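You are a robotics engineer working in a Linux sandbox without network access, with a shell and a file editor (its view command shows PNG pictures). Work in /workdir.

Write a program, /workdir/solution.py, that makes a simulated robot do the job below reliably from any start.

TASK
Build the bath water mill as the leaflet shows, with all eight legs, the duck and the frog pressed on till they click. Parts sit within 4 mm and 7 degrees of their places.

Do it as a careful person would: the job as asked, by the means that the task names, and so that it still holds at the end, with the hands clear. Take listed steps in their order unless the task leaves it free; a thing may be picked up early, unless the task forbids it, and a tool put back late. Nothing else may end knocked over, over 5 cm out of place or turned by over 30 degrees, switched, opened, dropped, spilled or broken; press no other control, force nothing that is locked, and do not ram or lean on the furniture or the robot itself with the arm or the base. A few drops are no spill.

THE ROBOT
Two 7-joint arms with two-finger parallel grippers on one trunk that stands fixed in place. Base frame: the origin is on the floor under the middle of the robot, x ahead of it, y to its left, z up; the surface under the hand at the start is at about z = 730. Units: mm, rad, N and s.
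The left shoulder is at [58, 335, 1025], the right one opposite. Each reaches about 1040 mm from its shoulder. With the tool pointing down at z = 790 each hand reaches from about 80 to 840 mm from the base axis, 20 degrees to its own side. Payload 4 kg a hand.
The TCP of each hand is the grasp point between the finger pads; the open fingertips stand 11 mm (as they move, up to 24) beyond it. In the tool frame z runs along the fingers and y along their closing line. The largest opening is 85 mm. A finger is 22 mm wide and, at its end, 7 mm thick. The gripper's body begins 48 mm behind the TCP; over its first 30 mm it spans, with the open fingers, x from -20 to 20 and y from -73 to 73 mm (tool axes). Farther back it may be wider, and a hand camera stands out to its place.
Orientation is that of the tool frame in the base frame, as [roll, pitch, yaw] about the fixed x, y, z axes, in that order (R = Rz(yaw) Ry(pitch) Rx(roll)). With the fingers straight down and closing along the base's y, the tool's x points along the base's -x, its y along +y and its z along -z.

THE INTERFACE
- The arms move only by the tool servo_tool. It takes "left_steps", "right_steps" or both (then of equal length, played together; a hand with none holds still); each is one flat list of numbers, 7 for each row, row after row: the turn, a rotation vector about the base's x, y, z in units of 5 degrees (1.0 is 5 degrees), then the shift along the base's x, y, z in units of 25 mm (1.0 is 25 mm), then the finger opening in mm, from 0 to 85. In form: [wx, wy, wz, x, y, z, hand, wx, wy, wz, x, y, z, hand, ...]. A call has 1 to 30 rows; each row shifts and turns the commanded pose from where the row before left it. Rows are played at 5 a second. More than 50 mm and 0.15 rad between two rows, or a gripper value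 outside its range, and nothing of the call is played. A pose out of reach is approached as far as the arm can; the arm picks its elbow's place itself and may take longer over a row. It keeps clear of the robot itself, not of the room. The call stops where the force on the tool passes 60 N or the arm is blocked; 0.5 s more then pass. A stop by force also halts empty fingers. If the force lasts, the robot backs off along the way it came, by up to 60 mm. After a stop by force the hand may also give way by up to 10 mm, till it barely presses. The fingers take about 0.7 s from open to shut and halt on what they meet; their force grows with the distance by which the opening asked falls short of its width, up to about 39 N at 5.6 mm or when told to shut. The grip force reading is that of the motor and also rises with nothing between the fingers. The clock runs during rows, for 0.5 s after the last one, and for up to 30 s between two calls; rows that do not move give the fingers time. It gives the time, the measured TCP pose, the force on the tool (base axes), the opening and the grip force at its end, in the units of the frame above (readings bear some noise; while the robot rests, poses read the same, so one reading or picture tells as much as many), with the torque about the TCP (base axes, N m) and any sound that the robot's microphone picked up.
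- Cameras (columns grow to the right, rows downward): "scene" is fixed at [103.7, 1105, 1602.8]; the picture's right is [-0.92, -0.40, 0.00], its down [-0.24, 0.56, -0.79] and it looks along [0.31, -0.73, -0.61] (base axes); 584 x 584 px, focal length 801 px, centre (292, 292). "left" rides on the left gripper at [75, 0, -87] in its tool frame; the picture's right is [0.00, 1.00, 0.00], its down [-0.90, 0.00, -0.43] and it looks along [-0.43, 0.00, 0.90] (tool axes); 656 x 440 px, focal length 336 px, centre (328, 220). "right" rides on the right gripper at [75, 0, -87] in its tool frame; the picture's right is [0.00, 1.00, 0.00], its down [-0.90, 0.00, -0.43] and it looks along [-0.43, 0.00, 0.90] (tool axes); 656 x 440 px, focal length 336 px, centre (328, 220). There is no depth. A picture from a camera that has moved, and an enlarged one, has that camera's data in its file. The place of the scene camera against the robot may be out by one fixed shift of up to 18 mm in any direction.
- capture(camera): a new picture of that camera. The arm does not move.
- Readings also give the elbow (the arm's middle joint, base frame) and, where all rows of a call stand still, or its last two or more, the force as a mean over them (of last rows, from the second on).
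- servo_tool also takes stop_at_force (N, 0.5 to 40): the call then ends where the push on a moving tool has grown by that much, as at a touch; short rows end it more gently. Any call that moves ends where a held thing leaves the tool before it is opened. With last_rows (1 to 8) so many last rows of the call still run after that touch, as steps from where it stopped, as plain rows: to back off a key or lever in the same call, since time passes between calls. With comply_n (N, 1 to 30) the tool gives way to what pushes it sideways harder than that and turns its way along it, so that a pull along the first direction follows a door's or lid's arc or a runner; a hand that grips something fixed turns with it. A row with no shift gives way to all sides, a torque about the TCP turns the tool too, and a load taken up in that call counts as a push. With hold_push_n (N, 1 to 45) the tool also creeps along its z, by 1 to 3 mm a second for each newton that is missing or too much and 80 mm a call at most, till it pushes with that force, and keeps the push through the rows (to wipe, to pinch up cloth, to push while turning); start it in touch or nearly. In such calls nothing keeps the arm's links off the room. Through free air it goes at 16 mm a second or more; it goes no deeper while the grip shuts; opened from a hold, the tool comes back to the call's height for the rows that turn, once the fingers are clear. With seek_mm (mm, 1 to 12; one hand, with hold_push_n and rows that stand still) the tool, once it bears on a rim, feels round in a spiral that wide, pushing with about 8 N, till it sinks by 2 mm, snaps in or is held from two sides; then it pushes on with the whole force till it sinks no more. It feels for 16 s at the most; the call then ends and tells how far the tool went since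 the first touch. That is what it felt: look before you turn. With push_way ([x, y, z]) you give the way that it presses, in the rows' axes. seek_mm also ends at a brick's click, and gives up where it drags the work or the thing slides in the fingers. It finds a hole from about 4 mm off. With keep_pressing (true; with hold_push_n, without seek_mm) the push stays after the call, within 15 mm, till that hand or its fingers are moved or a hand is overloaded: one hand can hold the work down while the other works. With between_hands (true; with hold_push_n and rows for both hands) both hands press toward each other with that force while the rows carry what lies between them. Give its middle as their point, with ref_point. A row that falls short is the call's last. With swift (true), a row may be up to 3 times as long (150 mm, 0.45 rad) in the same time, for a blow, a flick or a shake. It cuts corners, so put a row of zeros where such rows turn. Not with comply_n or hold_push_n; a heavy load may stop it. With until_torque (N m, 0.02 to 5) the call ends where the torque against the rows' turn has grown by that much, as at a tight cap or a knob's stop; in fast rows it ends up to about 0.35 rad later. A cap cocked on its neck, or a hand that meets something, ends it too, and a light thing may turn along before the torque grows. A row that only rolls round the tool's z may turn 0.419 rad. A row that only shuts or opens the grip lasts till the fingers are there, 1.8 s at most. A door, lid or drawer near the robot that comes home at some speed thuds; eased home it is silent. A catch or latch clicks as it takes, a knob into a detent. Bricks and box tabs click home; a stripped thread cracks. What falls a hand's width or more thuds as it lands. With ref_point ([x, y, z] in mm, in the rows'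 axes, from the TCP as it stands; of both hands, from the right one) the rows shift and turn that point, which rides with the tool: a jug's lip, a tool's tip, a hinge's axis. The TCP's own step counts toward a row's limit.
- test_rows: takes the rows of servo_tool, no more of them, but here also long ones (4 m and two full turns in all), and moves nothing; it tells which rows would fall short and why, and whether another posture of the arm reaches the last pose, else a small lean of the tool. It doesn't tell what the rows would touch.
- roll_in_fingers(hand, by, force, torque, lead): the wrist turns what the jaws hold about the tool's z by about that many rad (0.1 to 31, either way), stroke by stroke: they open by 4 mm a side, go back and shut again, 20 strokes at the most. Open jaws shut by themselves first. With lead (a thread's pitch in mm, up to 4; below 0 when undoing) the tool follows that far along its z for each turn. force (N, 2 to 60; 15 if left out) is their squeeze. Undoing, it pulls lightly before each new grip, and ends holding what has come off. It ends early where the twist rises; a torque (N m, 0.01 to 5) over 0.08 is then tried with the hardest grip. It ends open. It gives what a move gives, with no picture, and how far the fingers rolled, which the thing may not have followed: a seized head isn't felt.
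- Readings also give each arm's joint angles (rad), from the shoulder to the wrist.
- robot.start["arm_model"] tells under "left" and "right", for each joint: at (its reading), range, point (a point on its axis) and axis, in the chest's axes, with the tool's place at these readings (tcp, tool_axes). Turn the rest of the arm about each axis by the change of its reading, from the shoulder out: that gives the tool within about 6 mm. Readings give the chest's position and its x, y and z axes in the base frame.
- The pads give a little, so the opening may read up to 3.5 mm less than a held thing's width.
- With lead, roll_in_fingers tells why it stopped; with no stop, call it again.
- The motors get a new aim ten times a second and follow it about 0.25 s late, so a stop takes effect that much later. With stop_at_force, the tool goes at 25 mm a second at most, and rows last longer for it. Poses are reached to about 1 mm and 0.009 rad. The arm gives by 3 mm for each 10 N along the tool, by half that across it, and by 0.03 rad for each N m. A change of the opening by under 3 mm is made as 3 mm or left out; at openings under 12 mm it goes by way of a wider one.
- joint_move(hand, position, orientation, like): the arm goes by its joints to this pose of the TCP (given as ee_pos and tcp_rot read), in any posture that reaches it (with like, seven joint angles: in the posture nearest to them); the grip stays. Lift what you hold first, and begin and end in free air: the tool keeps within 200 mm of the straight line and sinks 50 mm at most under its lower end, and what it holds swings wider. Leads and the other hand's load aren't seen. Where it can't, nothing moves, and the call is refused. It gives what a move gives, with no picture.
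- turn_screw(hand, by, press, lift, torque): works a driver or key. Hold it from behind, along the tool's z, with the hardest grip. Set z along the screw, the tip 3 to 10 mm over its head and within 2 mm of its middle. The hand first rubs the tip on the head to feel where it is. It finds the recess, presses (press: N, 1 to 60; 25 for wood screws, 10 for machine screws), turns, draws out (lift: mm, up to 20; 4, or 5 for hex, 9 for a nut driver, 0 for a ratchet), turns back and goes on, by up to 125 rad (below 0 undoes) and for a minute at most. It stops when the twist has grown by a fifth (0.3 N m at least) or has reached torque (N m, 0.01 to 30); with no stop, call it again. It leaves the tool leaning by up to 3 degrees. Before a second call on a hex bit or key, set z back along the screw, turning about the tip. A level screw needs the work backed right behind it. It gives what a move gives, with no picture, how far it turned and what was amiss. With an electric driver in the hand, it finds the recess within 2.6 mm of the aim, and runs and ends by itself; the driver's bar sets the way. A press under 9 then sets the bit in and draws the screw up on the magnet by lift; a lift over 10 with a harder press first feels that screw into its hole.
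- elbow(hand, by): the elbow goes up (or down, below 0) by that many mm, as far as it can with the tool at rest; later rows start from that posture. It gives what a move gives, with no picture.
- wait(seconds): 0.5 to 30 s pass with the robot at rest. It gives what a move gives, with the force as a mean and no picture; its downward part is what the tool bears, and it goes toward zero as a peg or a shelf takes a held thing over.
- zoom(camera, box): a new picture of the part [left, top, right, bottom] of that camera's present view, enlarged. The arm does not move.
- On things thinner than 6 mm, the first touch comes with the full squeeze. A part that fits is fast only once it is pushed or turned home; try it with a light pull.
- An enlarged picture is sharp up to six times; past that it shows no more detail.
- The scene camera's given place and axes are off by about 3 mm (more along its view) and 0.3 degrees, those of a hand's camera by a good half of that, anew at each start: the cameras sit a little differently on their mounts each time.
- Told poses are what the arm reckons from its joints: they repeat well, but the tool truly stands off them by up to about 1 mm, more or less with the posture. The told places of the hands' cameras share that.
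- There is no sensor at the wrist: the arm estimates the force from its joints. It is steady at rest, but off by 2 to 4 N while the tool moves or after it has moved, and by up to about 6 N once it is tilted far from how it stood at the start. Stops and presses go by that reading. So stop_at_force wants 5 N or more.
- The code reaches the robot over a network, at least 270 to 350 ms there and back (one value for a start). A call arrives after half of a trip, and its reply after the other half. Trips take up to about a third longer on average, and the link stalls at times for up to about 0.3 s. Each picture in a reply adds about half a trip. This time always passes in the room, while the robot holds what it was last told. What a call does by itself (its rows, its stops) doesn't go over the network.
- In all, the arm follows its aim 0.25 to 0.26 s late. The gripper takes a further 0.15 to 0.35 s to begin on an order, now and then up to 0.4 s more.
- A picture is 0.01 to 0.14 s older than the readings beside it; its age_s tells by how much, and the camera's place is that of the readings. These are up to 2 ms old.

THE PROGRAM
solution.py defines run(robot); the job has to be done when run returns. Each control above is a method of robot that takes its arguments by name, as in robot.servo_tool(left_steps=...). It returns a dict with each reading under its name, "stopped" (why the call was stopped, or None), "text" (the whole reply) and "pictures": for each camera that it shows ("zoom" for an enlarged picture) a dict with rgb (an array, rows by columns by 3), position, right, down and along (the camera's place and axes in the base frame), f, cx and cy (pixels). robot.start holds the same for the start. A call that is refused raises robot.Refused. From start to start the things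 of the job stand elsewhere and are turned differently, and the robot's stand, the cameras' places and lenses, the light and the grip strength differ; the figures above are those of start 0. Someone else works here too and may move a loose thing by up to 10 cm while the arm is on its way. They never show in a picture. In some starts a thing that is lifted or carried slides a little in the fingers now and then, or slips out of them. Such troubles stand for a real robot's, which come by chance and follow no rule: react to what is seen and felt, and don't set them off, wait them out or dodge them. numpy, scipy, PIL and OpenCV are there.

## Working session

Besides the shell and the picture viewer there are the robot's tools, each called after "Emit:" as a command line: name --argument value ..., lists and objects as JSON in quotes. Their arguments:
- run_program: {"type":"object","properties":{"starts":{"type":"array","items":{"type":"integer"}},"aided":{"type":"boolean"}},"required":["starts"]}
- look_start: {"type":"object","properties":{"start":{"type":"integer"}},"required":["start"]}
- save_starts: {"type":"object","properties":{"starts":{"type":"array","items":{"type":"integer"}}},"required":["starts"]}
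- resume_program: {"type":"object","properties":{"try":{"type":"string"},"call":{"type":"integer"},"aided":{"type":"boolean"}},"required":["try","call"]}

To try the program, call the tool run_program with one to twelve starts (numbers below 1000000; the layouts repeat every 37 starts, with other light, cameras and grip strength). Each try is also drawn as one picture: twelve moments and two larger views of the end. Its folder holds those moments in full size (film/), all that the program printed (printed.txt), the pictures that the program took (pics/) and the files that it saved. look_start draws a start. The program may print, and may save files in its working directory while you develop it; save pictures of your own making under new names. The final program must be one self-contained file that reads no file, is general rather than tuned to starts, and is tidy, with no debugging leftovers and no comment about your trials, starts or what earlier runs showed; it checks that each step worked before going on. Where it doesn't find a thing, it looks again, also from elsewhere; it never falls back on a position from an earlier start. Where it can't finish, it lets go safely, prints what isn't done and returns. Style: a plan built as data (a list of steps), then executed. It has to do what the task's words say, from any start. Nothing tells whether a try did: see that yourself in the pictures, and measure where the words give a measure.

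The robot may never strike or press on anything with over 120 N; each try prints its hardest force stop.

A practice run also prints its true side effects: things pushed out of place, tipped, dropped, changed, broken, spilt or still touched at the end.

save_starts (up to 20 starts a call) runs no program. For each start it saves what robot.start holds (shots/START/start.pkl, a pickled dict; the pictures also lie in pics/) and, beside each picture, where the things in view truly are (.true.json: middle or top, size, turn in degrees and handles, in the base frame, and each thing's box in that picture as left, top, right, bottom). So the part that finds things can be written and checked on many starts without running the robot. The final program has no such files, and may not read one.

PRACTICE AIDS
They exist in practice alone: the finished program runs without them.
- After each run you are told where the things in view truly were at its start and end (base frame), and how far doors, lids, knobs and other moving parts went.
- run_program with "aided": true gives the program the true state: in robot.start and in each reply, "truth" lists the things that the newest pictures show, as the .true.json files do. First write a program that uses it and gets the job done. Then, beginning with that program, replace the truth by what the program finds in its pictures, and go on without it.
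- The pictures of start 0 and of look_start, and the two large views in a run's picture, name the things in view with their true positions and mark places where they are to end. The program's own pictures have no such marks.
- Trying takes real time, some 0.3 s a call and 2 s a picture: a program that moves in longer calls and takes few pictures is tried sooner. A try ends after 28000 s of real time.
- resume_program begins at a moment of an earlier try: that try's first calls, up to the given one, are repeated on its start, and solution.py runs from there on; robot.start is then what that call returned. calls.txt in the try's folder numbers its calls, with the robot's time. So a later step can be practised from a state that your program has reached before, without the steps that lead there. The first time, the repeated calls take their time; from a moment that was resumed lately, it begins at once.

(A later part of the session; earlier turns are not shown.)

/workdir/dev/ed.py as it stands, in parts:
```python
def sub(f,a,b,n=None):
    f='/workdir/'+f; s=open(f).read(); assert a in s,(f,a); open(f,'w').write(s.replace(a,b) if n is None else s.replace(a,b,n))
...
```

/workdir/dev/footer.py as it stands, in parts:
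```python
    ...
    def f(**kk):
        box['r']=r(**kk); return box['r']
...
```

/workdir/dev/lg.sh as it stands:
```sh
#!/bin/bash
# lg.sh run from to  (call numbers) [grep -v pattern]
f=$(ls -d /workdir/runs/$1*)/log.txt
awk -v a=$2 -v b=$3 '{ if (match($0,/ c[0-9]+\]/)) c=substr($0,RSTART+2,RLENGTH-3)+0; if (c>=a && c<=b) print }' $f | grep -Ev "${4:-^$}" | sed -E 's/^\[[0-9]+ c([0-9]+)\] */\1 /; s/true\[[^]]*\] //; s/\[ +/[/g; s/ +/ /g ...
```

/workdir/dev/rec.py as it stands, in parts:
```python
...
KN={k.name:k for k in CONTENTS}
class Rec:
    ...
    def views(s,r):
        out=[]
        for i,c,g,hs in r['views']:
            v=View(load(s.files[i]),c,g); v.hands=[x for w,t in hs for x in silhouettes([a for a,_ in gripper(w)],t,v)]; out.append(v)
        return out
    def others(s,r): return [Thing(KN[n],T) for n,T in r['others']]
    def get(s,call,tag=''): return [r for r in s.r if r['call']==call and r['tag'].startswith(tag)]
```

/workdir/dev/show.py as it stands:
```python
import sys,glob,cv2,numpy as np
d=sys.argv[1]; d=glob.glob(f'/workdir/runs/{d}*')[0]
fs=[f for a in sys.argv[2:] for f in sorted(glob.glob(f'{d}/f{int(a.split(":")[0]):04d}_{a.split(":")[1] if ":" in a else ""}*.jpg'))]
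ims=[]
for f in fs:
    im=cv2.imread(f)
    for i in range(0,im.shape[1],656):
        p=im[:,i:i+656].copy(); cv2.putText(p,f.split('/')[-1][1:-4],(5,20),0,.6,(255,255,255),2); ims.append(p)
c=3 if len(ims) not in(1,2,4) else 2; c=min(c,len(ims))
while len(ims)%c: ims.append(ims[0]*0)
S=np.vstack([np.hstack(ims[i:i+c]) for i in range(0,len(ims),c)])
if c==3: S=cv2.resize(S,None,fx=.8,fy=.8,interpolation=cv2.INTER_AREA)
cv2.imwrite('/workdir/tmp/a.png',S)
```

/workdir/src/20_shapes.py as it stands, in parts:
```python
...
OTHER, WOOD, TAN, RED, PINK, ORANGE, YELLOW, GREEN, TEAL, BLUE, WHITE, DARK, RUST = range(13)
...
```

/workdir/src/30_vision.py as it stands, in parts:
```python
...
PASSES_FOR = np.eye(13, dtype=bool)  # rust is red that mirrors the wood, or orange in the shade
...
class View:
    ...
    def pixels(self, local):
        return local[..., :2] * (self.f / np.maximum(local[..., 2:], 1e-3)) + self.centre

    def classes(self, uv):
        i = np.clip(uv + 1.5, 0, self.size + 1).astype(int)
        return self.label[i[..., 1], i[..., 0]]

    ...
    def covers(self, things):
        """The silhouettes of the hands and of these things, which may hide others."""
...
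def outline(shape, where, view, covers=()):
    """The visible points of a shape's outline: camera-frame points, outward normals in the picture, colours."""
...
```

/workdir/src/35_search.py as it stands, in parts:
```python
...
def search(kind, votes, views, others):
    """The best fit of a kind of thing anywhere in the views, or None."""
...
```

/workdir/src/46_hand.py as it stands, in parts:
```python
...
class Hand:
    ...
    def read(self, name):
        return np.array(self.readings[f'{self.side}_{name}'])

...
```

```bash
cd /workdir; dev/lg.sh 012_start2 866 1092 "watch"; echo ....; dev/lg.sh 012_start3 202 280 "watch"; echo ....; dev/lg.sh 012_start1 686 730 "watch"
```

```text
866 check 0.80/199 mv=[0.5 -0.6 -1 ] rot=[-0.7 -0.1 -0.6] d=[1.3 -0.7 -1.1] tilt=0 yaw=-94.0
866 DONE hopper local [-57.3 19.3 130.3] err [1.3 0.8] cpu 88 real 834
875 inspect-refine frog 0.93/316 mv=[-0.2 0.1 -0.4] turn=2 z=[-0.06, -0.98, -0.16] 
875 MOVE frog: right frog at [534.7 -434.9 746.2] cost 5.4 w34 gap 7.0 tilt 57 lean 42 tip [-1.1 5.2 15.1] rest (array([680 , -190 , 738.4]), np.float64(1.0))
880 pick_up 0.82/161 mv=[0.1 -0.1 0.1] rot=[-0.3 0.4 0.4] 
886 shut 34.4 F [0.6 0.9 0.2]
889 measure 0.54/155 mv=[0.7 0 0.1] rot=[-0.3 -1.1 -1.2] 
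895 measure 0.60/149 mv=[0.7 0.6 1.8] rot=[-0.1 -0.2 0.2] 
898 let go at [668.8 -190.3 768 ] F [-1.7 -1.7 2.8] part [56.6 -240.9 8.2]
911 inspect-refine frog 0.84/219 mv=[0.4 -0.2 -0.8] turn=1 z=[-0.0, -0.02, 1.0] 
911 MOVE frog: right frog at [680.7 -189.8 757.4] cost 0.8 w34 gap 7.0 tilt 31 lean 30 tip [-3.5 -0.3 14.9] rest None
914 pick_up 0.74/144 mv=[0.3 0.6 0.2] rot=[-1.3 -0.3 0.4] 
920 shut 34.7 F [-1.2 0.2 -0.1]
923 measure 0.52/178 mv=[0.1 -0.7 0.8] rot=[0.1 0.1 -1.3] 
927 measure 0.58/188 mv=[0.8 0.1 -0.2] rot=[0.5 -0.1 2.1] 
930 measure 0.49/191 mv=[-0.1 0.1 -0 ] rot=[-0.1 -0 -0.2] 
932 ! right servo_tool None heard: snap [552.5 -19.6 781.3] [-7.9 -1.6 22.5]
932 press 22 {} clicked=True at [552.5 -19.6 781.3] F [-7.9 -1.6 22.5]
932 let go at [552.5 -19.6 781.3] F [-7.9 -1.6 22.5] part [-49.8 -51.2 16.1]
940 check 0.79/173 mv=[-0.1 -0.3 -0.5] rot=[-3 -0.2 -0.3] 
940 DONE frog local [-50.2 -51.9 15.5] err [1.1 3 ] cpu 95 real 904
946 inspect-refine duck 0.76/343 mv=[-0.1 0.2 -0.7] turn=0 z=[-0.99, 0.07, 0.1] 
946 MOVE duck: right duck at [507 -325.7 753.8] cost 14.1 w48 gap 7.0 tilt 9 lean 90 tip [0 -8 20] rest (array([679.8, -164.8, 754.6]), np.float64(0.0))
949 pick_up 0.74/175 mv=[-0.4 0.1 0.1] rot=[0.1 -0.7 -0.3] 
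955 shut 41.9 F [-0.4 0.2 1.5]
958 measure 0.78/134 mv=[0.5 1.7 -0.2] rot=[2.9 -0.8 0.1] 
961 measure 0.81/138 mv=[2 0.7 0.4] rot=[-1.1 1.1 0 ] 
964 let go at [678.6 -185.8 768.3] F [0.3 0.2 2 ] part [59.4 -217.4 23.3]
976 inspect-refine duck 0.95/354 mv=[1.8 1.6 0.7] turn=9 z=[0.0, -0.99, 0.1] 
976 MOVE duck: right duck at [682.1 -188.1 754.1] cost 13.7 w48 gap 7.0 tilt 9 lean 90 tip [0 -8 20] rest (array([679.8, -164.8, 754.6]), np.float64(0.0))
979 pick_up 0.93/172 mv=[-0.1 0.3 -0 ] rot=[0.5 0.2 -0.2] 
985 shut 41.9 F [-1 -0.2 0.6]
988 measure 0.87/138 mv=[0.4 -0.4 -0.2] rot=[-0.3 -1.6 0.2] 
991 measure 0.84/133 mv=[0.3 0.3 0.2] rot=[-0.1 -0.2 0.1] 
994 let go at [680.6 -184.7 768.3] F [-1 -0.3 3.4] part [60.2 -217.3 24.1]
1006 inspect-refine duck 0.95/354 mv=[2.4 2 0.1] turn=10 z=[0.02, -0.99, 0.1] 
1006 MOVE duck: right duck at [683.4 -187.6 754 ] cost 14.3 w48 gap 7.0 tilt 9 lean 90 tip [0 -8 20] rest (array([679.8, -164.8, 754.6]), np.float64(0.0))
1009 pick_up 0.93/176 mv=[0.2 -0.3 0 ] rot=[0.3 0 -0.2] 
1015 shut 41.9 F [-0.8 -0.1 -1 ]
1018 measure 0.88/135 mv=[0.8 -0.1 -0.4] rot=[-0 -2.2 0.4] 
1021 measure 0.86/136 mv=[-0.1 0.3 0.2] rot=[-0.2 0.1 0 ] 
1024 let go at [679.9 -185.7 767.5] F [0 -0.8 1.8] part [59.4 -217.3 23.9]
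1036 inspect-refine duck 0.96/354 mv=[2.2 1.6 0 ] turn=10 z=[0.02, -0.99, 0.1] 
1036 MOVE duck: right duck at [682.6 -188.1 753.9] cost 14.2 w48 gap 7.0 tilt 9 lean 90 tip [0 -8 20] rest (array([679.8, -164.8, 754.6]), np.float64(0.0))
1039 pick_up 0.94/175 mv=[-0.1 0.1 -0 ] rot=[0.8 0.3 -0.3] 
1045 shut 41.9 F [0.5 0 -0.5]
1048 measure 0.88/133 mv=[1.1 -0.4 -0 ] rot=[-0.2 -2.6 0.3] 
1051 measure 0.83/135 mv=[-0.2 0 0 ] rot=[-0.2 0.4 0.1] 
1054 let go at [679.7 -183.8 767.9] F [-0.6 -0.2 2.7] part [59.2 -217.7 24.2]
1066 inspect-refine duck 0.96/354 mv=[2.2 2.4 -0.1] turn=9 z=[0.02, -0.99, 0.1] 
1066 MOVE duck: right duck at [682.4 -187.6 754.1] cost 14.2 w48 gap 7.0 tilt 9 lean 90 tip [0 -8 20] rest (array([679.8, -164.8, 754.6]), np.float64(0.0))
1069 pick_up 0.93/176 mv=[0.1 -0.3 0 ] rot=[0.1 0.1 -0.1] 
1075 shut 41.9 F [-0.1 -0.5 -0.6]
1078 measure 0.88/133 mv=[0.8 -0.4 -0.4] rot=[-0 -1.5 0.4] 
1081 measure 0.84/137 mv=[-0.3 -0.2 0.2] rot=[-0.1 0.4 0 ] 
1084 let go at [680.4 -184 769.3] F [-0.6 -0.5 3.7] part [60.1 -217.2 24 ]
Stopped: the duck would not go on.
1092 END real 999
....
202 check 0.68/183 mv=[-0 -0.4 0.2] rot=[-0.2 -0.6 0.8] d=[-0.3 -1 -0.3] tilt=0 yaw=84.0
202 DONE red leg local [95.8 -15.9 15.6] err [1.2 1 ] cpu 37 real 234
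208 inspect-refine beam 0.76/360 mv=[0.2 0.1 1 ] turn=2 z=[-0.02, -0.0, 1.0] d=[-0.6 -0.6 0.2] tilt=0 yaw=-75.0
208 inspect-refine red leg 0.92/219 mv=[0.6 0.1 0.6] turn=4 z=[-0.95, -0.31, -0.01] d=[-0.1 -0.4 -0.4] tilt=90 yaw=108.0
208 inspect-refine green leg 0.94/234 mv=[0.5 0.1 0.7] turn=1 z=[0.1, 0.99, -0.01] d=[-0.6 -1.1 -1.2] tilt=90 yaw=174.0
208 inspect-refine green leg 0.90/235 mv=[0.4 0 0.8] turn=3 z=[0.16, 0.99, -0.01] d=[-0.8 -0.5 -0.6] tilt=90 yaw=-9.0
208 inspect-refine beam 0.59/532 mv=[-0.2 -0.1 0.9] turn=12 z=[0.24, -0.0, 0.97] d=[-1.5 -0.8 0.7] tilt=0 yaw=-90.0
208 MOVE red leg: left beam at [508.5 369.2 755.7] cost 5.6 w18 gap 7.0 tilt 14 lean 0 tip [0 0 11] rest (array([340., 30., 730]), np.float64(1.0))
211 pick_up 0.61/222 mv=[-0 -1.3 -0.2] rot=[-0.1 -0.8 -0.2] d=[-1.5 -2.1 0.5] tilt=0 yaw=-90.0
217 shut 18.2 F [0.2 -0.5 2.5]
220 measure 0.78/120 mv=[-0.4 0.2 0.5] rot=[-0.3 0.1 0 ] d=[-0.3 -1.7 -1.3] tilt=14 yaw=-90.0
224 measure 0.74/112 mv=[-0.7 0.9 1 ] rot=[0.3 -0.6 0 ] d=[0.7 0.9 -0.7] tilt=1 yaw=30.0
227 let go at [340.7 29.6 766.4] F [-1.4 -0.2 3.1] part [37.1 -183.5 -1.1]
239 inspect-refine green leg 0.96/225 mv=[-0.3 0.9 -0.3] turn=4 z=[0.11, 0.99, 0.0] d=[-0.9 -0.2 -1.5] tilt=90 yaw=174.0
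239 inspect-refine green leg 0.83/181 mv=[0.2 0.7 0.1] turn=3 z=[0.16, 0.99, 0.01] d=[-0.6 0.3 -0.5] tilt=90 yaw=-9.0
239 inspect-refine red leg 0.75/249 mv=[-4.9 4.4 0.3] turn=175 z=[0.92, 0.39, 0.01] d=[10 4 -1.1] tilt=90 yaw=113.0
239 MOVE red leg: left red leg at [463 391 747.9] cost 5.9 w21 gap 4.5 tilt 25 lean 65 tip [0.2 1.3 13.4] rest None
242 pick_up 0.79/121 mv=[-0.1 -0.2 0 ] rot=[0.2 -0.5 -0.2] d=[9.9 3.8 -1.1] tilt=90 yaw=113.0
248 shut 20.8 F [-0.7 0.4 1.3]
251 measure 0.69/102 mv=[-0.8 0.2 0.2] rot=[-0.1 0.4 0.4] d=[9.4 3.8 -1.1] tilt=90 yaw=113.0
256 measure 0.60/151 mv=[-0.9 0.9 1.6] rot=[-0.4 -0.2 -0 ] d=[-0.8 -0.7 10.9] tilt=180 yaw=52.0
257 ! left servo_tool touch row 4 [507 188.3 790.9] [3 1.6 -0.5]
Step 2: the left hand fell short.
263 measure 0.74/99 mv=[-0.6 1.2 -0.7] rot=[0.6 0.3 0 ] d=[5.3 -9.4 -1.3] tilt=89 yaw=29.0
266 let go at [484.8 284.2 768.9] F [-0.6 -0.1 0.9] part [-234.8 -41 17.4]
....
686 check 0.72/198 mv=[-0.4 -0.1 -1 ] rot=[1.1 0 -0.1] d=[1.5 0.4 -0 ] tilt=0 yaw=-13.0
686 DONE hopper local [57.5 19.4 129.9] err [1.4 0.9] cpu 66 real 684
692 inspect-refine frog 0.86/291 mv=[0.9 0.3 0.5] turn=2 z=[-0.0, 0.03, 1.0] 
692 MOVE frog: right frog at [591.6 -439.9 757.9] cost 3.1 w34 gap 7.0 tilt 28 lean 30 tip [-3.3 -1 14.9] rest None
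695 pick_up 0.78/177 mv=[0.1 -0.4 -0.1] rot=[-0.3 -0.6 0.3] 
701 shut 34.4 F [0.3 -0.1 1.3]
704 measure 0.62/179 mv=[0.7 1.4 -0.8] rot=[2.3 0.6 0.2] 
Step 8: no free way for the right hand.
711 measure 0.58/184 mv=[1.2 0.9 1.2] rot=[0.2 -0.3 0.3] 
714 let go at [559.5 168 774.5] F [1.8 -0.4 3.4] part [8.5 -232.5 7.7]
730 inspect-refine frog 0.89/229 mv=[-1.4 0.2 -0.3] turn=0 z=[-0.0, 0.0, 1.0] 
730 MOVE frog: left frog at [568.9 170.7 758.1] cost 0.9 w34 gap 7.0 tilt 30 lean 30 tip [-3.5 0.3 14.9] rest None
```

```bash
cd /workdir; cat dev/lib.py dev/rec.py dev/p2.py dev/ed.py; ls runs/012_start2 | grep -v jpg; sed -n '104,109p' runs/012_start0/calls.txt | cut -c1-250; cat src/35_search.py src/40_chain.py; du -sh runs
```

```text
import sys,time; sys.path.insert(0,'/workdir/dev')
from util import *
for f in sorted(glob.glob('/workdir/src/*.py')): exec(compile(open(f).read(),f,'exec'))
np.set_printoptions(suppress=True,precision=2,linewidth=180)
PAL=np.array([(90,90,90),(90,60,40),(190,160,110),(255,0,0),(255,130,220),(255,130,0),(255,255,0),(0,220,0),(0,200,200),(0,0,255),(255,255,255),(0,0,0),(60,0,90)],'u1')
def mkview(p,gain,mount,w=85):
    tool=camera_of(p)@inverse(MOUNT); v=View(p,tool@mount,gain); return v
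def survey_views(s):
    d=glob.glob(f'/workdir/runs/0[01][0-9]_start{s}/truth.json')[-1][:-10]; out=[]
    for h in('left','right'):
        fs=sorted(glob.glob(d+f'pics/*_{h}.png')); p0=load(fs[0]); g,m=wood_gain([load(f) for f in fs]),camera_mount(p0)
        out+=[mkview(load(f),g,m) for f in fs]
    tr={}
    for t in json.load(open(d+'truth.json')):
        for x in t: tr[(x['name'],*x['centre'])]=x
    return out,list(tr.values())
def draw(v,items,lab=False,others=()):
    im=(PAL[v.label[1:-1,1:-1]] if lab else np.clip(v.rgb,0,255).astype('u1')).copy()
    for sh,T in items:
        l,n,c=outline(sh,T,v,v.covers(others))
        for u in v.pixels(l): cv2.circle(im,(int(u[0]*16),int(u[1]*16)),12,(255,0,255),-1,cv2.LINE_AA,4)
    return im
def tile(ims,cols,out='/workdir/tmp/a.png',w=None):
    if w: ims=[cv2.resize(i,(w,int(i.shape[0]*w/i.shape[1])),interpolation=cv2.INTER_AREA) for i in ims]
    H=max(i.shape[0] for i in ims);W=max(i.shape[1] for i in ims); S=np.zeros((H*((len(ims)+cols-1)//cols),W*cols,3),'u1')
    for k,i in enumerate(ims): S[k//cols*H:k//cols*H+i.shape[0],k%cols*W:k%cols*W+i.shape[1]]=i
    Image.fromarray(S).save(out)
def rpy(T): return Rotation.from_matrix(T[:3,:3]).as_euler('xyz',degrees=True).round(1)
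from lib import *
KN={k.name:k for k in CONTENTS}
class Rec:
    def __init__(s,run):
        s.d=glob.glob(f'/workdir/runs/{run}*')[0]; s.r=pickle.load(open(s.d+'/rec.pkl','rb'))
        s.calls=[l.split() for l in open(s.d+'/calls.txt') if l[0].isdigit()]
        pc=[int(c[0]) for c in s.calls if c[3] in('capture','zoom')]
        fs=sorted(f for f in glob.glob(s.d+'/pics/*.png') if not f.split('/')[-1].startswith('000_'))
        s.files=dict(zip(pc,fs))
    def views(s,r):
        out=[]
        for i,c,g,hs in r['views']:
            v=View(load(s.files[i]),c,g); v.hands=[x for w,t in hs for x in silhouettes([a for a,_ in gripper(w)],t,v)]; out.append(v)
        return out
    def others(s,r): return [Thing(KN[n],T) for n,T in r['others']]
    def get(s,call,tag=''): return [r for r in s.r if r['call']==call and r['tag'].startswith(tag)]
from p1 import *
def job(n):
    b=Job(FR(n)); w,tab=pickle.load(open(f'/workdir/tmp/world{n}.pkl','rb')); b.table=solid(WOOD,tab)
    for name,T in w: next(t for t in b.things if t.kind.name==name and t.pose is None).pose=T
    b.choose_posts(); return b
for n in map(int,sys.argv[1:]):
    b=job(n); line=[]; t0=time.time()
    for st in b.ordered(PLAN):
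        if not any(t.kind is st.kind for t in b.loose()): line.append('none'); continue
        s=''
        for k in range(8):
            m=b.choose(st)
            if not m: m=b.clear_away(st); s+='C'
            if not m: s+='FAIL'; m=None; break
            tl=angle((m.thing.pose@m.grasp)[:3,2],-EZ)
            s+=f'{m.hand.side[0]}{m.cost:.1f}/{tl:.0f}'
            if m.rest is None: m.thing.pose=b.seat(st); m.thing.step=st; break
            m.thing.pose=m.rest; s+=f'>({m.rest[0,3]:.0f},{m.rest[1,3]:.0f},{m.rest[2,2]:.0f})'
        line.append(st.kind.name[:2].upper()+':'+s)
    print(n,f'{time.time()-t0:.0f}s',' '.join(line),flush=True)
def sub(f,a,b,n=None):
    f='/workdir/'+f; s=open(f).read(); assert a in s,(f,a); open(f,'w').write(s.replace(a,b) if n is None else s.replace(a,b,n))
def cut(f,a,b,new=''):
    f='/workdir/'+f; s=open(f).read(); i=s.index(a); j=s.index(b,i+1); open(f,'w').write(s[:i]+new+s[j:])
calls.txt
film
film.png
log.txt
pics
printed.txt
rec.pkl
solution.py
104 201.7 s zoom
105 205.5 s servo_tool
106 208.2 s servo_tool
107 210.6 s servo_tool
108 212.0 s servo_tool
109 213.7 s servo_tool
# ---------------------------------------------------------------- finding things

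RANDOM = np.random.default_rng(0)


def spread_out(points, count):
    """An evenly spread choice of points."""
    chosen, gap = [], np.full(len(points), np.inf)
    for _ in range(count):
        chosen.append(points[gap.argmax()])
        gap = np.minimum(gap, np.linalg.norm(points - chosen[-1], axis=1))
    return np.array(chosen)


@functools.lru_cache(None)
def probes(kind):
    """Points inside a thing and points round it; for what lies flat, just above the table."""
    low, high = kind.shape.corners.min(0) - 12, kind.shape.corners.max(0) + 12
    if not kind.tumbled:
        low[2], high[2], high[0] = 6, 6, min(high[0], 150)
    points = RANDOM.uniform(low, high, (12000, 3))
    gap = kind.shape.beyond(points)
    return spread_out(points[gap < np.median(gap[gap < 0]) / 2], 50), spread_out(points[(gap > 5) & (gap < 10)], 50)


class Votes:
    """What colours a set of views sees at each point of a lattice over the table."""
    STEP, LOW, SPREAD = 4.0, np.array([170.0, -620.0, TABLE - 2]), (860, 1360)

    def __init__(self, views, height):
        self.size = (np.array([*self.SPREAD, height]) / self.STEP).astype(int)
        self.points = (grid(*map(np.arange, self.size)) * self.STEP + self.LOW).astype('f4')
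        self.views = [copy.copy(v) for v in views]
        self.labels = np.stack([v.at(self.points) for v in views])
        self.open = np.ones(self.size, bool)
        self.open[[0, -1]] = self.open[:, [0, -1]] = self.open[:, :, [0, -1]] = False

    def share(self, *colours):
        """The share of the views that see one of these colours, among those that see the point at all."""
        some = np.flatnonzero(np.any([(self.labels == c).any(0) for c in colours], 0) & self.open.ravel())
        labels = np.stack([v.at(self.points[some]) for v in self.views])
        share = np.zeros(self.size, 'f4')
        share.flat[some] = np.isin(labels, colours).sum(0) / np.maximum(np.sum(labels != DARK, 0), 2)
        return share

    def table(self):
        """The part of the table top that is in view, as a prism."""
        labels = self.labels[:, 1::self.size[2]]
        wood = np.isin(labels, (WOOD, TAN, *PAINTS)).sum(0) > 0.7 * np.sum(labels != DARK, 0)
        wood = ndimage.binary_opening(wood.reshape(self.size[:2]), iterations=3)
        patches = ndimage.label(wood)[0]
        cells = np.argwhere(patches == np.bincount(patches[wood], minlength=1).argmax())
        corners = cells[ConvexHull(cells).vertices] * self.STEP + self.LOW[:2]
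        return solid(WOOD, np.array([(*c, z) for c in corners for z in (0, 3000)]))

    def keep_over(self, table):
        self.open &= (beyond(table.planes, self.points[::self.size[2]]) < 15).reshape(*self.size[:2], 1)

    def strike_out(self, thing):
        """Takes a known thing's room and pixels out of the vote."""
        corners = apply(thing.pose, thing.shape.corners)
        low, high = (np.clip((c - self.LOW) / self.STEP, 0, self.size).astype(int)
                     for c in (corners.min(0), corners.max(0) + 2 * self.STEP))
        box = tuple(map(slice, low, high))
        self.open[box] &= thing.shape.beyond(self.points.reshape(*self.size, 3)[box], thing.pose) > 1
        for view in self.views if thing.shape.colour != TAN else ():
            mask = np.zeros(view.label.shape, 'u1')
            for s in silhouettes(thing.shape.solids, thing.pose, view):
                cv2.fillConvexPoly(mask, np.clip(view.pixels(s.corners) + 1.5, -2e4, 2e4).astype('i4'), 1)
            mask = (cv2.dilate(mask, np.ones((7, 7), 'u1')) > 0) & (view.label == thing.shape.colour)
            view.label = np.where(mask, np.uint8(DARK), view.label)

    def guesses(self, kind, count):
        """Poses at which a kind's shape is filled with its colour and not surrounded by it, best first."""
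        inner, outer = probes(kind)
        support = self.share(kind.shape.colour) ** 2
        if not kind.tumbled:
            support = ndimage.uniform_filter(self.share(kind.shape.colour) - self.share(WOOD), (3, 3, 1))
        support = support.ravel()
        strong = np.flatnonzero(support > 0.3)
        if len(strong) < 10:
            return []
        spots, weights = np.r_[inner, outer].astype('f4'), np.repeat([1 / len(inner), -0.5 / len(outer)], 50)
        strides = np.array([self.size[1] * self.size[2], self.size[2], 1])

        def score(poses):
            cells = apply((pose(0.5 - self.LOW / self.STEP, np.eye(3) / self.STEP) @ poses).astype('f4'), spots)
            return support[np.clip(cells.astype('i4'), 0, self.size - 1) @ strides] @ weights

        n = 12000
        rot = turn(EZ, RANDOM.uniform(*kind.headings, n))
        tumbled = RANDOM.random(n) < kind.tumbled
        rot[tumbled] = Rotation.random(n, RANDOM).as_matrix()[tumbled]
        at = self.points[RANDOM.choice(strong, n)] - (rot @ inner[RANDOM.integers(50, size=n), :, None])[..., 0]
        loose = np.array([1, 1, 1, 1, 1, 1] if kind.tumbled else [0, 0, 1, 1, 1, 0])
        at[:, 2] = at[:, 2] if kind.tumbled else TABLE
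        poses = pose(at, rot)
        poses = poses[np.argsort(-score(poses))[:50]]
        for size in np.geomspace(np.clip(kind.shape.reach / 8, 5, 16), 1.2, 12):
            steps = RANDOM.normal(size=(len(poses), 24, 6)) * loose * size * np.repeat([1.2 / kind.shape.reach, 1], 3)
            steps[:, 0] = 0
            rot = exp_rot(steps[..., :3].reshape(-1, 3)).reshape(-1, 24, 3, 3) @ poses[:, None, :3, :3]
            tries = pose(point(poses, kind.shape.middle)[:, None] + steps[..., 3:] - rot @ kind.shape.middle, rot)
            scores = score(tries)
            poses = tries[np.arange(len(tries)), scores.argmax(1)]
        chosen = []
        for where in poses[np.argsort(-scores.max(1))]:
            if len(chosen) < count and not any(kind.alike(where, other, 8, 30) for other in chosen):
                chosen.append(where)
        return chosen


def seeing(views, kind, where):
    """The views that show some of a thing."""
    spots = apply(where, probes(kind)[0])
    return [v for v in views if np.mean(v.at(spots) != DARK) > 0.15]


def oddness(shape, where, others):
    """A penalty for poses that are sunk into the table or into other things, or upside down."""
    corners, middle = apply(where, shape.corners), point(where, shape.middle)
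    sunk = [TABLE - corners[:, 2].min()]
    sunk += [-t.shape.beyond(corners, t.pose).min() for t in others if shape.reach < 40
             and t.shape.colour != TAN and np.linalg.norm(t.middle - middle) < shape.reach + t.shape.reach]
    return 0.04 * max(0, max(sunk) - 2.5) + 0.06 * (where[2, 2] < -0.8)


def refine(kind, where, views, others, reaches=COARSE):
    """The best outline fit near a pose, also trying the ways round that look much the same."""
    views = seeing(views, kind, where)
    spread = FREE if kind.tumbled else FLAT
    fits = [fit(kind.shape, where, views, others, spread, reaches)]
    if fits[0].share > 0.25:
        fits += [fit(kind.shape, fits[0].pose @ t, views, others, spread, COARSE[1:]) for t in kind.lookalikes]
    fits = [f._replace(share=f.share - oddness(kind.shape, f.pose, others)) for f in fits]
    return max(fits, key=lambda f: f.share * (f.count + 1) ** 0.3)


def search(kind, votes, views, others):
    """The best fit of a kind of thing anywhere in the views, or None."""
    best = Fit(None, kind.sure / 2, 0)
    for _ in range(3):
        for where in votes.guesses(kind, 6):
            found = refine(kind, where, views, others)
            if found.count > 30 and found.share > best.share:
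                best = found
            if best.share > kind.sure:
                return best
        if best.share > 0.75 * kind.sure:
            break
    return best if best.count else None


def front_forward(where, views):
    """Turns the base's pose round if its lettering is on the other side."""
    ways = [where, where @ pose(rot=turn(EZ, 180))]
    return max(ways, key=lambda t: sum(np.sum(v.at(apply(t, LETTERING)) == WHITE) for v in views))


# ---------------------------------------------------------------- arm kinematics

SWIVELS = np.radians(np.arange(-105, 106, 15))


def zyz(rot):
    """Euler angles about z, y, z with the middle one positive."""
    return np.stack([np.arctan2(rot[..., 1, 2], rot[..., 0, 2]), np.arccos(np.clip(rot[..., 2, 2], -1, 1)),
                     np.arctan2(rot[..., 2, 1], -rot[..., 2, 0])], -1)


class Chain:
    """One arm as a ball-jointed shoulder, an elbow and a ball-jointed wrist."""

    def __init__(self, model, chest):
        self.at, self.limits = np.array(model['at']), np.array(model['range'])
        self.points, self.axes = apply(chest, model['point']), unit(model['axis']) @ chest[:3, :3].T
        self.tool = chest @ pose(model['tcp'], np.array(model['tool_axes']).T)
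        links = self.links(np.zeros(7))
        self.signs = np.array([np.sign((links[i, :3, :3] @ self.axes[i])[2 - i % 2]) for i in range(7)])
        self.tool_at_zero = (links[6] @ self.tool)[:3, :3]
        self.shoulder = self.points[1]
        self.upper = np.linalg.norm(self.points[3] - self.points[1])
        self.fore = np.linalg.norm(self.points[5] - self.points[3])
        self.hand = np.linalg.norm(self.tool[:3, 3] - self.points[5])

    def links(self, q):
        """How each link has moved from the start, for joint angles q."""
        out, total = [], np.eye(4)
        for i in range(7):
            rot = exp_rot(np.multiply.outer(q[..., i] - self.at[i], self.axes[i]))
            total = total @ pose(self.points[i] - rot @ self.points[i], rot)
            out.append(total)
        return np.stack(out, -3)

    def forward(self, q):
        """Tool pose, elbow and wrist for joint angles q."""
        links = self.links(q)
        return (links[..., 6, :, :] @ self.tool, point(links[..., 3, :, :], self.points[3]),
                point(links[..., 5, :, :], self.points[5]))

    def postures(self, tools):
        """For n tool poses, a posture for each swivel: joint angles, room to limits and stretched joints, elbows."""
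        wrist = tools[:, :3, 3] - self.hand * tools[:, :3, 2] - self.shoulder
        span = np.linalg.norm(wrist, axis=1)[:, None, None]
        line = unit(wrist)[:, None]
        up = unit(EZ - line * line[..., 2:])
        out = up * np.cos(SWIVELS)[:, None] + np.cross(line, up) * np.sin(SWIVELS)[:, None]
        lean = np.clip((self.upper ** 2 + span ** 2 - self.fore ** 2) / (2 * self.upper * span), -1, 1)
        upper = line * lean + out * np.sqrt(1 - lean ** 2)
        fore, hinge = unit(wrist[:, None] - self.upper * upper), np.cross(out, line)
        frames = [np.stack([np.cross(hinge, z), hinge, z], -1) for z in (upper, fore)]
        rest = np.swapaxes(frames[1], -1, -2) @ (tools[:, None, :3, :3] @ self.tool_at_zero.T)
        q = np.concatenate([zyz(frames[0]), np.radians(angle(upper, fore))[..., None], zyz(rest)], -1)
        q = (q * self.signs + np.pi) % (2 * np.pi) - np.pi
        room = np.minimum(q - self.limits[:, 0], self.limits[:, 1] - q)
        room[..., 1::2] = np.minimum(room[..., 1::2], np.abs(q[..., 1::2]) - (0.05, 0.25, 0.1))
        return q, room.min(-1), self.shoulder + self.upper * upper

    def bones(self, tools, elbows):
        """Points along the arm, from the middle of the upper arm to the TCP."""
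        tcp = tools[..., :3, 3]
        joints = np.stack([(self.shoulder + elbows) / 2, elbows, tcp - self.hand * tools[..., :3, 2], tcp], -2)
        return np.stack([np.interp(np.arange(10) / 3, range(4), row) for row in np.eye(4)], 1) @ joints


706M	runs
```

```bash
cd /workdir; python dev/show.py 012_start3 239:inspectred 242 256:measure; cp tmp/a.png tmp/b.png; python dev/show.py 012_start2 262:inspectbea 265 278:measure 584:measure; df -h /workdir | tail -1
```

```text
/dev/vda        252G  2.2G   79G   3% /
```

View /workdir/tmp/b.png

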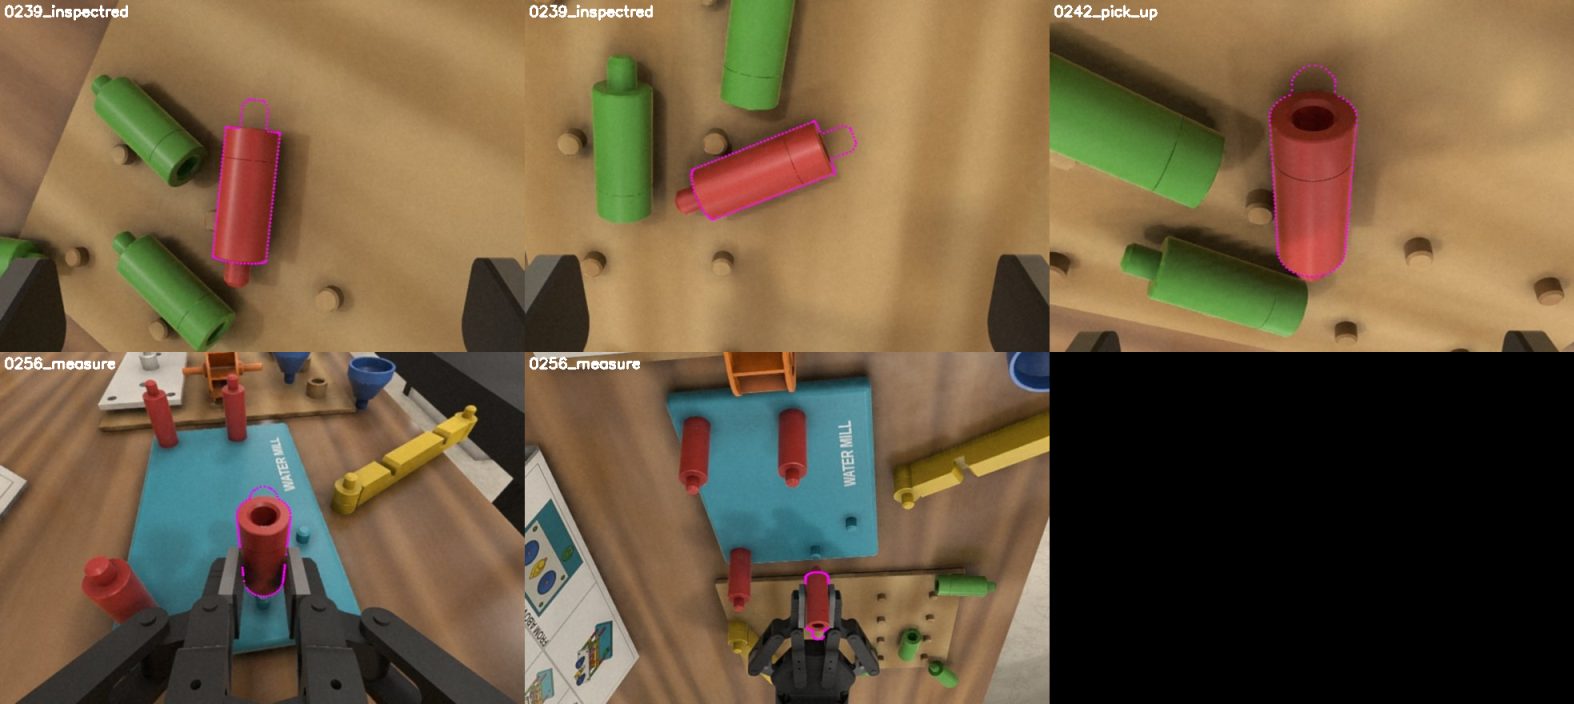

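View /workdir/tmp/a.png

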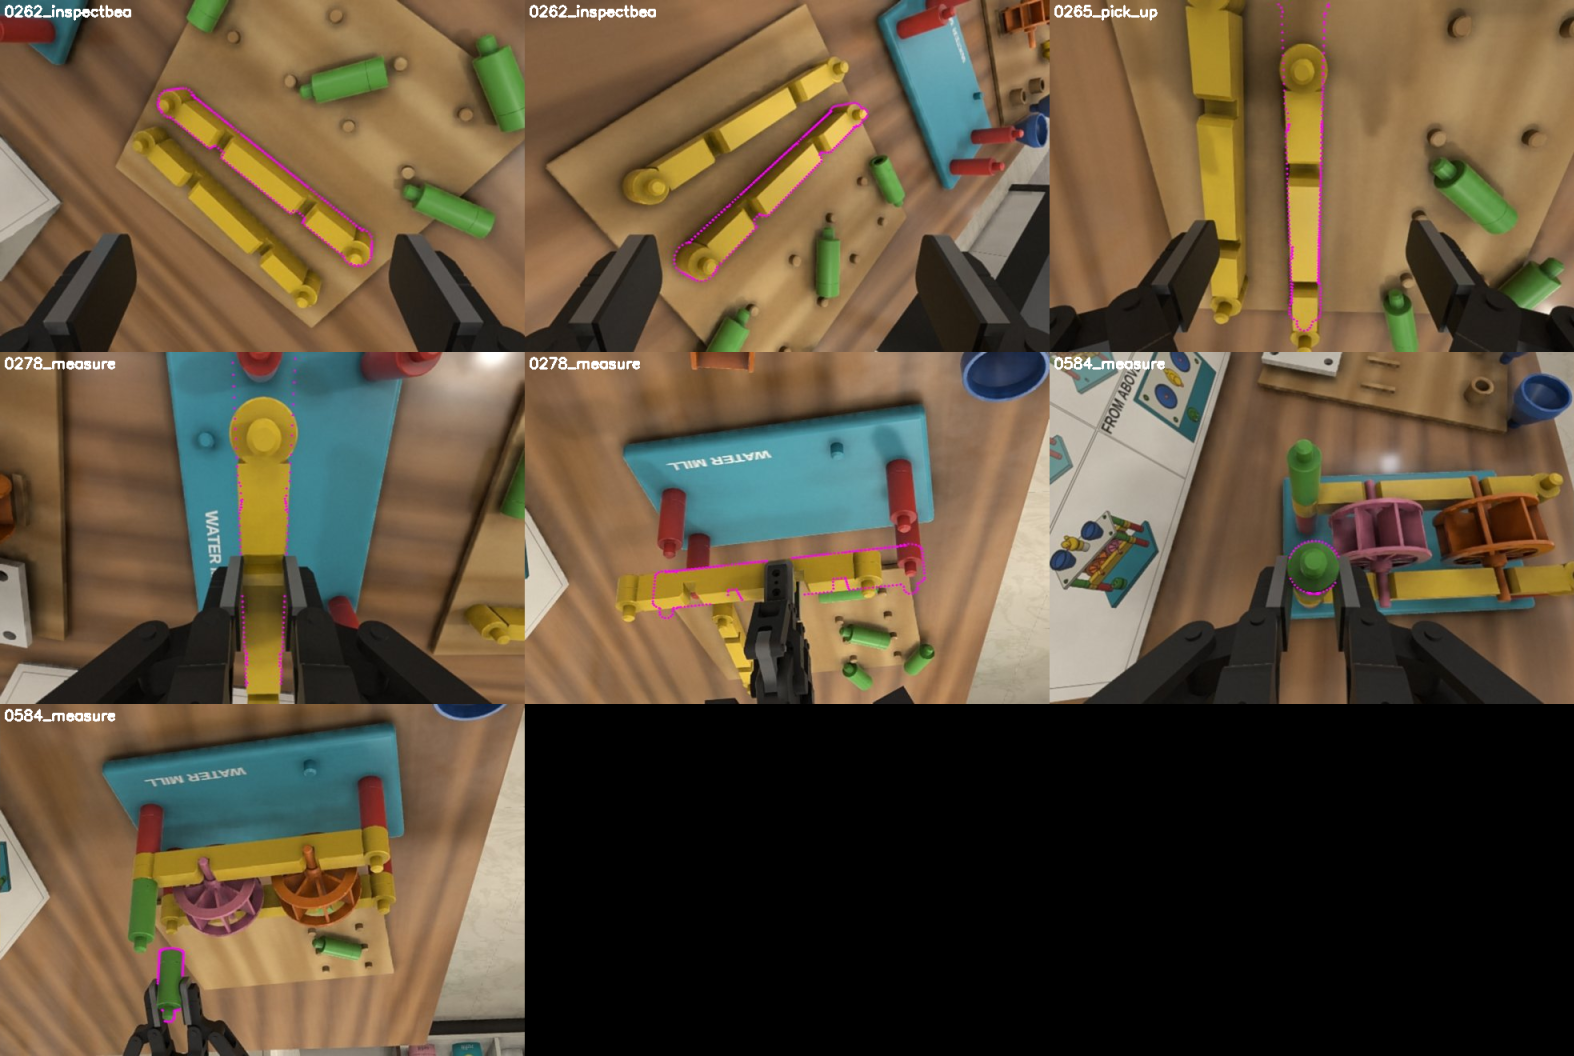

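```bash
cd /workdir; cat > dev/w1.py <<'E'
from rec import *
def clash(shape,where,views,others,mm=2.0):
    a=b=n=0
    for v in views:
        l,nr,c=outline(shape,where,v,v.covers(others))
        uv=v.pixels(l); d=np.maximum(mm*v.f/l[:,2:],3)*nr
        i,o=v.classes(uv-d),v.classes(uv+d)
        a+=np.sum(~PASSES_FOR[i,c]&~np.isin(i,(DARK,OTHER))); b+=np.sum(o==c); n+=len(c)
    return a/(n+5),b/(n+5)
out={}
for run in sys.argv[1:]:
    R=Rec(run)
    for r in R.r:
        if r['kind'] is None or r['tag']=='watch': continue
        k=KN[r['kind']]; a,b=clash(k.shape,r['pose'],R.views(r),R.others(r))
        out.setdefault((r['kind'],r['tag'][:7]),[]).append((round(100*(a+b)),f"{round(100*a)}+{round(100*b)}@{run[-1]}:{r['call']}"))
for k,v in sorted(out.items()):
    v.sort(reverse=True); print(k,len(v),'med',v[len(v)//2][0],' '.join(x[1] for x in v[:7] if x[0]>4))
E
python dev/w1.py 012_start0 012_start1 012_start2 012_start3
```

```text
('beam', 'check') 8 med 2 99+0@2:305 73+24@2:431 66+31@2:344 54+41@2:383
('beam', 'inspect') 12 med 12 99+0@2:262 97+0@2:262 71+25@2:351 94+0@2:313 46+47@2:390 25+3@3:208 7+4@1:247
('beam', 'measure') 44 med 10 98+0@2:290 97+0@2:284 72+25@2:409 95+0@2:274 60+36@2:368 60+34@2:371 54+40@2:415
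('beam', 'pick_up') 9 med 14 96+0@2:265 74+13@2:393 83+0@2:317 12+59@2:354 9+4@3:380 9+4@3:211
('deck', 'check') 3 med 7 88+4@2:785 1+6@1:611
('deck', 'inspect') 3 med 0 87+10@2:751
('deck', 'measure') 15 med 3 98+0@2:767 91+4@2:770 91+2@2:776 91+2@2:773 88+0@2:763 0+11@1:599 0+10@1:602
('deck', 'pick_up') 3 med 0 73+8@2:754
('duck', 'check') 2 med 4 5+0@1:815
('duck', 'inspect') 8 med 87 98+0@2:1066 97+0@2:1036 89+6@2:1006 94+0@2:976 79+8@2:946
('duck', 'measure') 22 med 21 84+19@2:991 96+1@2:1021 94+0@2:958 94+0@2:1048 94+0@2:1018 92+0@2:961 92+0@2:1051
('duck', 'pick_up') 8 med 87 96+0@2:1039 83+13@2:979 85+9@2:1069 93+0@2:1009 87+0@2:949 7+0@1:776 6+0@3:830
('frog', 'check') 3 med 2 75+22@2:940
('frog', 'inspect') 5 med 9 77+20@2:911 90+3@2:875 9+0@1:692 8+0@3:789 6+0@1:730
('frog', 'measure') 14 med 22 97+0@2:923 96+0@2:930 85+4@2:895 77+11@2:889 87+0@2:927 2+22@1:751 2+21@1:754
('frog', 'pick_up') 5 med 5 86+0@2:914 75+0@2:880 5+0@1:734
('green leg', 'check') 12 med 0 94+0@2:551 92+0@2:742 80+11@2:657 88+1@2:701 8+0@1:533
('green leg', 'inspect') 28 med 1 97+2@2:522 98+0@2:191 98+0@2:124 97+0@2:262 96+0@2:561 72+24@2:667 93+0@2:614
('green leg', 'measure') 59 med 26 83+21@2:679 98+0@2:590 97+0@2:631 97+0@2:541 96+0@2:587 96+0@2:584 95+1@2:732
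('green leg', 'pick_up') 13 med 0 96+0@2:525 95+0@2:617 94+2@2:712 92+0@2:569 50+14@2:670
('hopper', 'check') 6 med 0 91+0@2:824 80+0@2:866
('hopper', 'inspect') 7 med 2 95+1@2:833 95+0@2:795
('hopper', 'measure') 21 med 1 97+0@2:854 94+0@2:850 91+0@2:812 91+0@2:807 72+0@2:815 39+0@2:857
('hopper', 'pick_up') 6 med 0 94+0@2:798 93+0@2:841
('orange wheel', 'check') 3 med 26 97+0@2:476 25+1@3:441 12+2@1:361
('orange wheel', 'inspect') 3 med 9 95+0@2:440 8+1@3:412 7+2@1:332
('orange wheel', 'measure') 10 med 18 98+0@2:467 97+0@2:464 97+0@2:461 82+0@2:456 19+0@3:429 17+1@1:349 16+1@1:352
('orange wheel', 'pick_up') 3 med 14 95+0@2:447 14+0@1:335 13+1@3:415
('pink wheel', 'check') 3 med 23 96+0@2:513 19+4@3:482 13+0@1:399
('pink wheel', 'inspect') 3 med 24 97+0@2:482 24+0@3:450 24+0@1:367
('pink wheel', 'measure') 12 med 13 95+0@2:504 94+0@2:501 94+0@2:498 86+0@2:494 18+0@1:390 16+0@1:387 11+2@3:470
('pink wheel', 'pick_up') 3 med 12 97+1@2:485 12+0@1:370
('red leg', 'check') 14 med 3 98+0@2:185 97+0@2:118 52+34@2:256 30+0@0:114 10+0@2:77 7+0@3:154 5+0@1:238
('red leg', 'inspect') 25 med 0 84+16@2:221 98+0@2:191 98+0@2:124 97+0@2:124 50+26@2:154 46+0@2:83 17+5@3:239
('red leg', 'measure') 68 med 13 97+6@2:108 96+6@2:246 97+0@2:172 97+0@2:102 96+0@2:175 96+0@2:105 94+0@2:96
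('red leg', 'pick_up') 20 med 0 96+0@2:194 95+0@2:127 93+0@2:225 85+4@2:87 87+0@2:157 28+0@0:126 13+0@3:242
```

```bash
cd /workdir; ls runs/012_start2/pics/*.png | wc -l; grep -cE "capture|zoom" runs/012_start2/calls.txt; ls runs/012_start2/pics/*.png | sed -n '1,6p;$p'; ls runs/012_start3/pics/*.png | wc -l; grep -cE "capture|zoom" runs/012_start3/calls.txt;  ls runs/012_start3/pics/*.png | sed -n '1,6p;$p'; head -3 runs/012_start2/calls.txt
```

```text
292
289
runs/012_start2/pics/000_left.png
runs/012_start2/pics/000_right.png
runs/012_start2/pics/000_scene.png
runs/012_start2/pics/005_left.png
runs/012_start2/pics/007_left.png
runs/012_start2/pics/009_left.png
runs/012_start2/pics/991_zoom.png
249
246
runs/012_start3/pics/000_left.png
runs/012_start3/pics/000_right.png
runs/012_start3/pics/000_scene.png
runs/012_start3/pics/005_left.png
runs/012_start3/pics/007_left.png
runs/012_start3/pics/009_left.png
runs/012_start3/pics/947_zoom.png
1 1.9 s servo_tool
2 4.7 s servo_tool
3 6.3 s servo_tool
```

```bash
cd /workdir; python - <<'E'
import sys; sys.path.insert(0,'dev')
from ed import *
sub('dev/rec.py',"fs=sorted(f for f in glob.glob(s.d+'/pics/*.png') if not f.split('/')[-1].startswith('000_'))","fs=sorted((f for f in glob.glob(s.d+'/pics/*.png') if not f.split('/')[-1].startswith('000_')),key=lambda f:int(f.split('/')[-1].split('_')[0]))")
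E
python dev/w1.py 012_start0 012_start1 012_start2 012_start3 | cut -c1-140
```

```text
('beam', 'check') 8 med 1 43+19@2:344 27+20@2:305
('beam', 'inspect') 12 med 12 28+0@2:262 28+0@2:262 25+3@3:208 8+13@2:351 9+9@2:313 7+4@1:247 12+0@3:377
('beam', 'measure') 44 med 4 25+12@2:331 24+12@2:334 22+13@2:293 22+13@2:290 22+12@2:284 22+12@2:281 21+12@2:287
('beam', 'pick_up') 9 med 8 14+7@2:265 9+4@3:380 9+4@3:211 3+6@2:317 6+1@2:354
('deck', 'check') 3 med 4 1+6@1:611
('deck', 'inspect') 3 med 0 
('deck', 'measure') 15 med 0 0+11@1:599 0+10@1:602 0+8@2:767 0+6@2:776 0+6@2:773 0+6@2:770
('deck', 'pick_up') 3 med 0 
('duck', 'check') 2 med 4 5+0@1:815
('duck', 'inspect') 8 med 2 14+1@2:946
('duck', 'measure') 22 med 10 15+9@2:958 18+5@3:842 17+5@3:839 4+14@1:785 5+10@2:991 0+15@2:961 5+9@2:1051
('duck', 'pick_up') 8 med 1 20+1@2:949 7+0@1:776 6+0@3:830
('frog', 'check') 3 med 0 
('frog', 'inspect') 5 med 8 13+0@2:911 9+0@1:692 8+0@3:789 6+1@2:875 6+0@1:730
('frog', 'measure') 14 med 20 7+23@2:895 4+21@2:889 2+22@1:751 2+21@1:754 3+19@3:801 1+22@1:748 5+16@1:711
('frog', 'pick_up') 5 med 2 5+0@1:734 3+2@2:880
('green leg', 'check') 12 med 0 8+0@1:533 6+0@2:742
('green leg', 'inspect') 28 med 0 
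('green leg', 'measure') 59 med 13 5+34@1:426 11+28@2:599 0+37@1:421 4+32@1:426 0+29@3:553 0+29@1:469 6+20@3:564
('green leg', 'pick_up') 13 med 0 
('hopper', 'check') 6 med 0 
('hopper', 'inspect') 7 med 1 
('hopper', 'measure') 21 med 1 0+5@2:807
('hopper', 'pick_up') 6 med 0 
('orange wheel', 'check') 3 med 14 25+1@3:441 12+2@1:361 12+0@2:476
('orange wheel', 'inspect') 3 med 9 11+0@2:440 8+1@3:412 7+2@1:332
('orange wheel', 'measure') 10 med 13 19+0@3:429 17+1@1:349 16+1@1:352 12+2@2:464 13+0@3:432 11+1@2:467 10+1@3:424
('orange wheel', 'pick_up') 3 med 13 14+0@1:335 13+1@3:415 12+0@2:447
('pink wheel', 'check') 3 med 16 19+4@3:482 16+0@2:513 13+0@1:399
('pink wheel', 'inspect') 3 med 24 34+0@2:482 24+0@3:450 24+0@1:367
('pink wheel', 'measure') 12 med 13 24+0@2:501 24+0@2:498 19+0@2:504 18+0@1:390 16+0@1:387 11+2@3:470 11+2@3:467
('pink wheel', 'pick_up') 3 med 4 12+0@1:370
('red leg', 'check') 14 med 1 30+0@0:114 10+0@2:77 7+0@3:154 5+0@1:238
('red leg', 'inspect') 25 med 0 17+5@3:239 17+0@0:122 0+6@3:88
('red leg', 'measure') 68 med 9 15+25@1:219 20+16@3:182 30+3@0:98 27+4@0:104 19+10@3:256 23+3@0:101 24+1@0:95
('red leg', 'pick_up') 20 med 0 28+0@0:126 13+0@3:242
```

```bash
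cd /workdir; cat > dev/w2.py <<'E'
from rec import *
import re
for run in sys.argv[1:]:
    R=Rec(run); L=open(R.d+'/log.txt').read().split('\n')
    for l in L:
        m=re.search(r'c(\d+)\].*let go at \[(.*?)\] F \[(.*?)\]',l)
        if m:
            c=int(m[1]); r=R.get(c+8,'check')
            if r:
                p=np.array(m[2].split(),float); print(c,r[0]['kind'],'F',m[3],'moved',r[0]['views'][0][3][0][1][:3,3]-p)
E
python dev/w2.py 012_start1
```

```text
66 red leg F -6.7 -5.1 22.  moved [-0.3  0.2 41.3]
116 red leg F -9.7 10.5 22.4 moved [-0.4  0.1 38.8]
157 red leg F -6.5  7.8 22.9 moved [ 0.2  0.6 43.2]
230 red leg F  0.  -3.4 23.4 moved [ 0.5  0.8 46.1]
280 beam F -3.5  2.8  3.9 moved [ 0.2 -0.9 54.2]
315 beam F -0.4  1.1  2.  moved [-0.3 -0.8 54.2]
353 orange wheel F 3.4 2.1 1.  moved [-0.4  0.9 54.8]
391 pink wheel F 0.5 1.  1.7 moved [ 0.4  0.6 55.4]
438 green leg F -5.   6.4 21.6 moved [-2.2 -0.9 34.8]
486 green leg F -4.  -1.5 21.  moved [ 0.1  0.6 42. ]
525 green leg F -4.4  3.6 22.1 moved [-0.2 -0.5 46. ]
563 green leg F -4.9  7.5 22.5 moved [-0.4  0.  40.8]
603 deck F  0.9 -1.   2.  moved [-0.5  0.3 53.9]
642 hopper F -1.5  0.8  0.8 moved [-0.1  0.4 55. ]
678 hopper F 0.4 0.8 1.  moved [-0.3  0.1 55.1]
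756 frog F -8.9  5.  21.1 moved [-0.3  0.1 42.5]
807 duck F -0.7 -2.5  9.4 moved [-0.8 -0.2 50.1]
```

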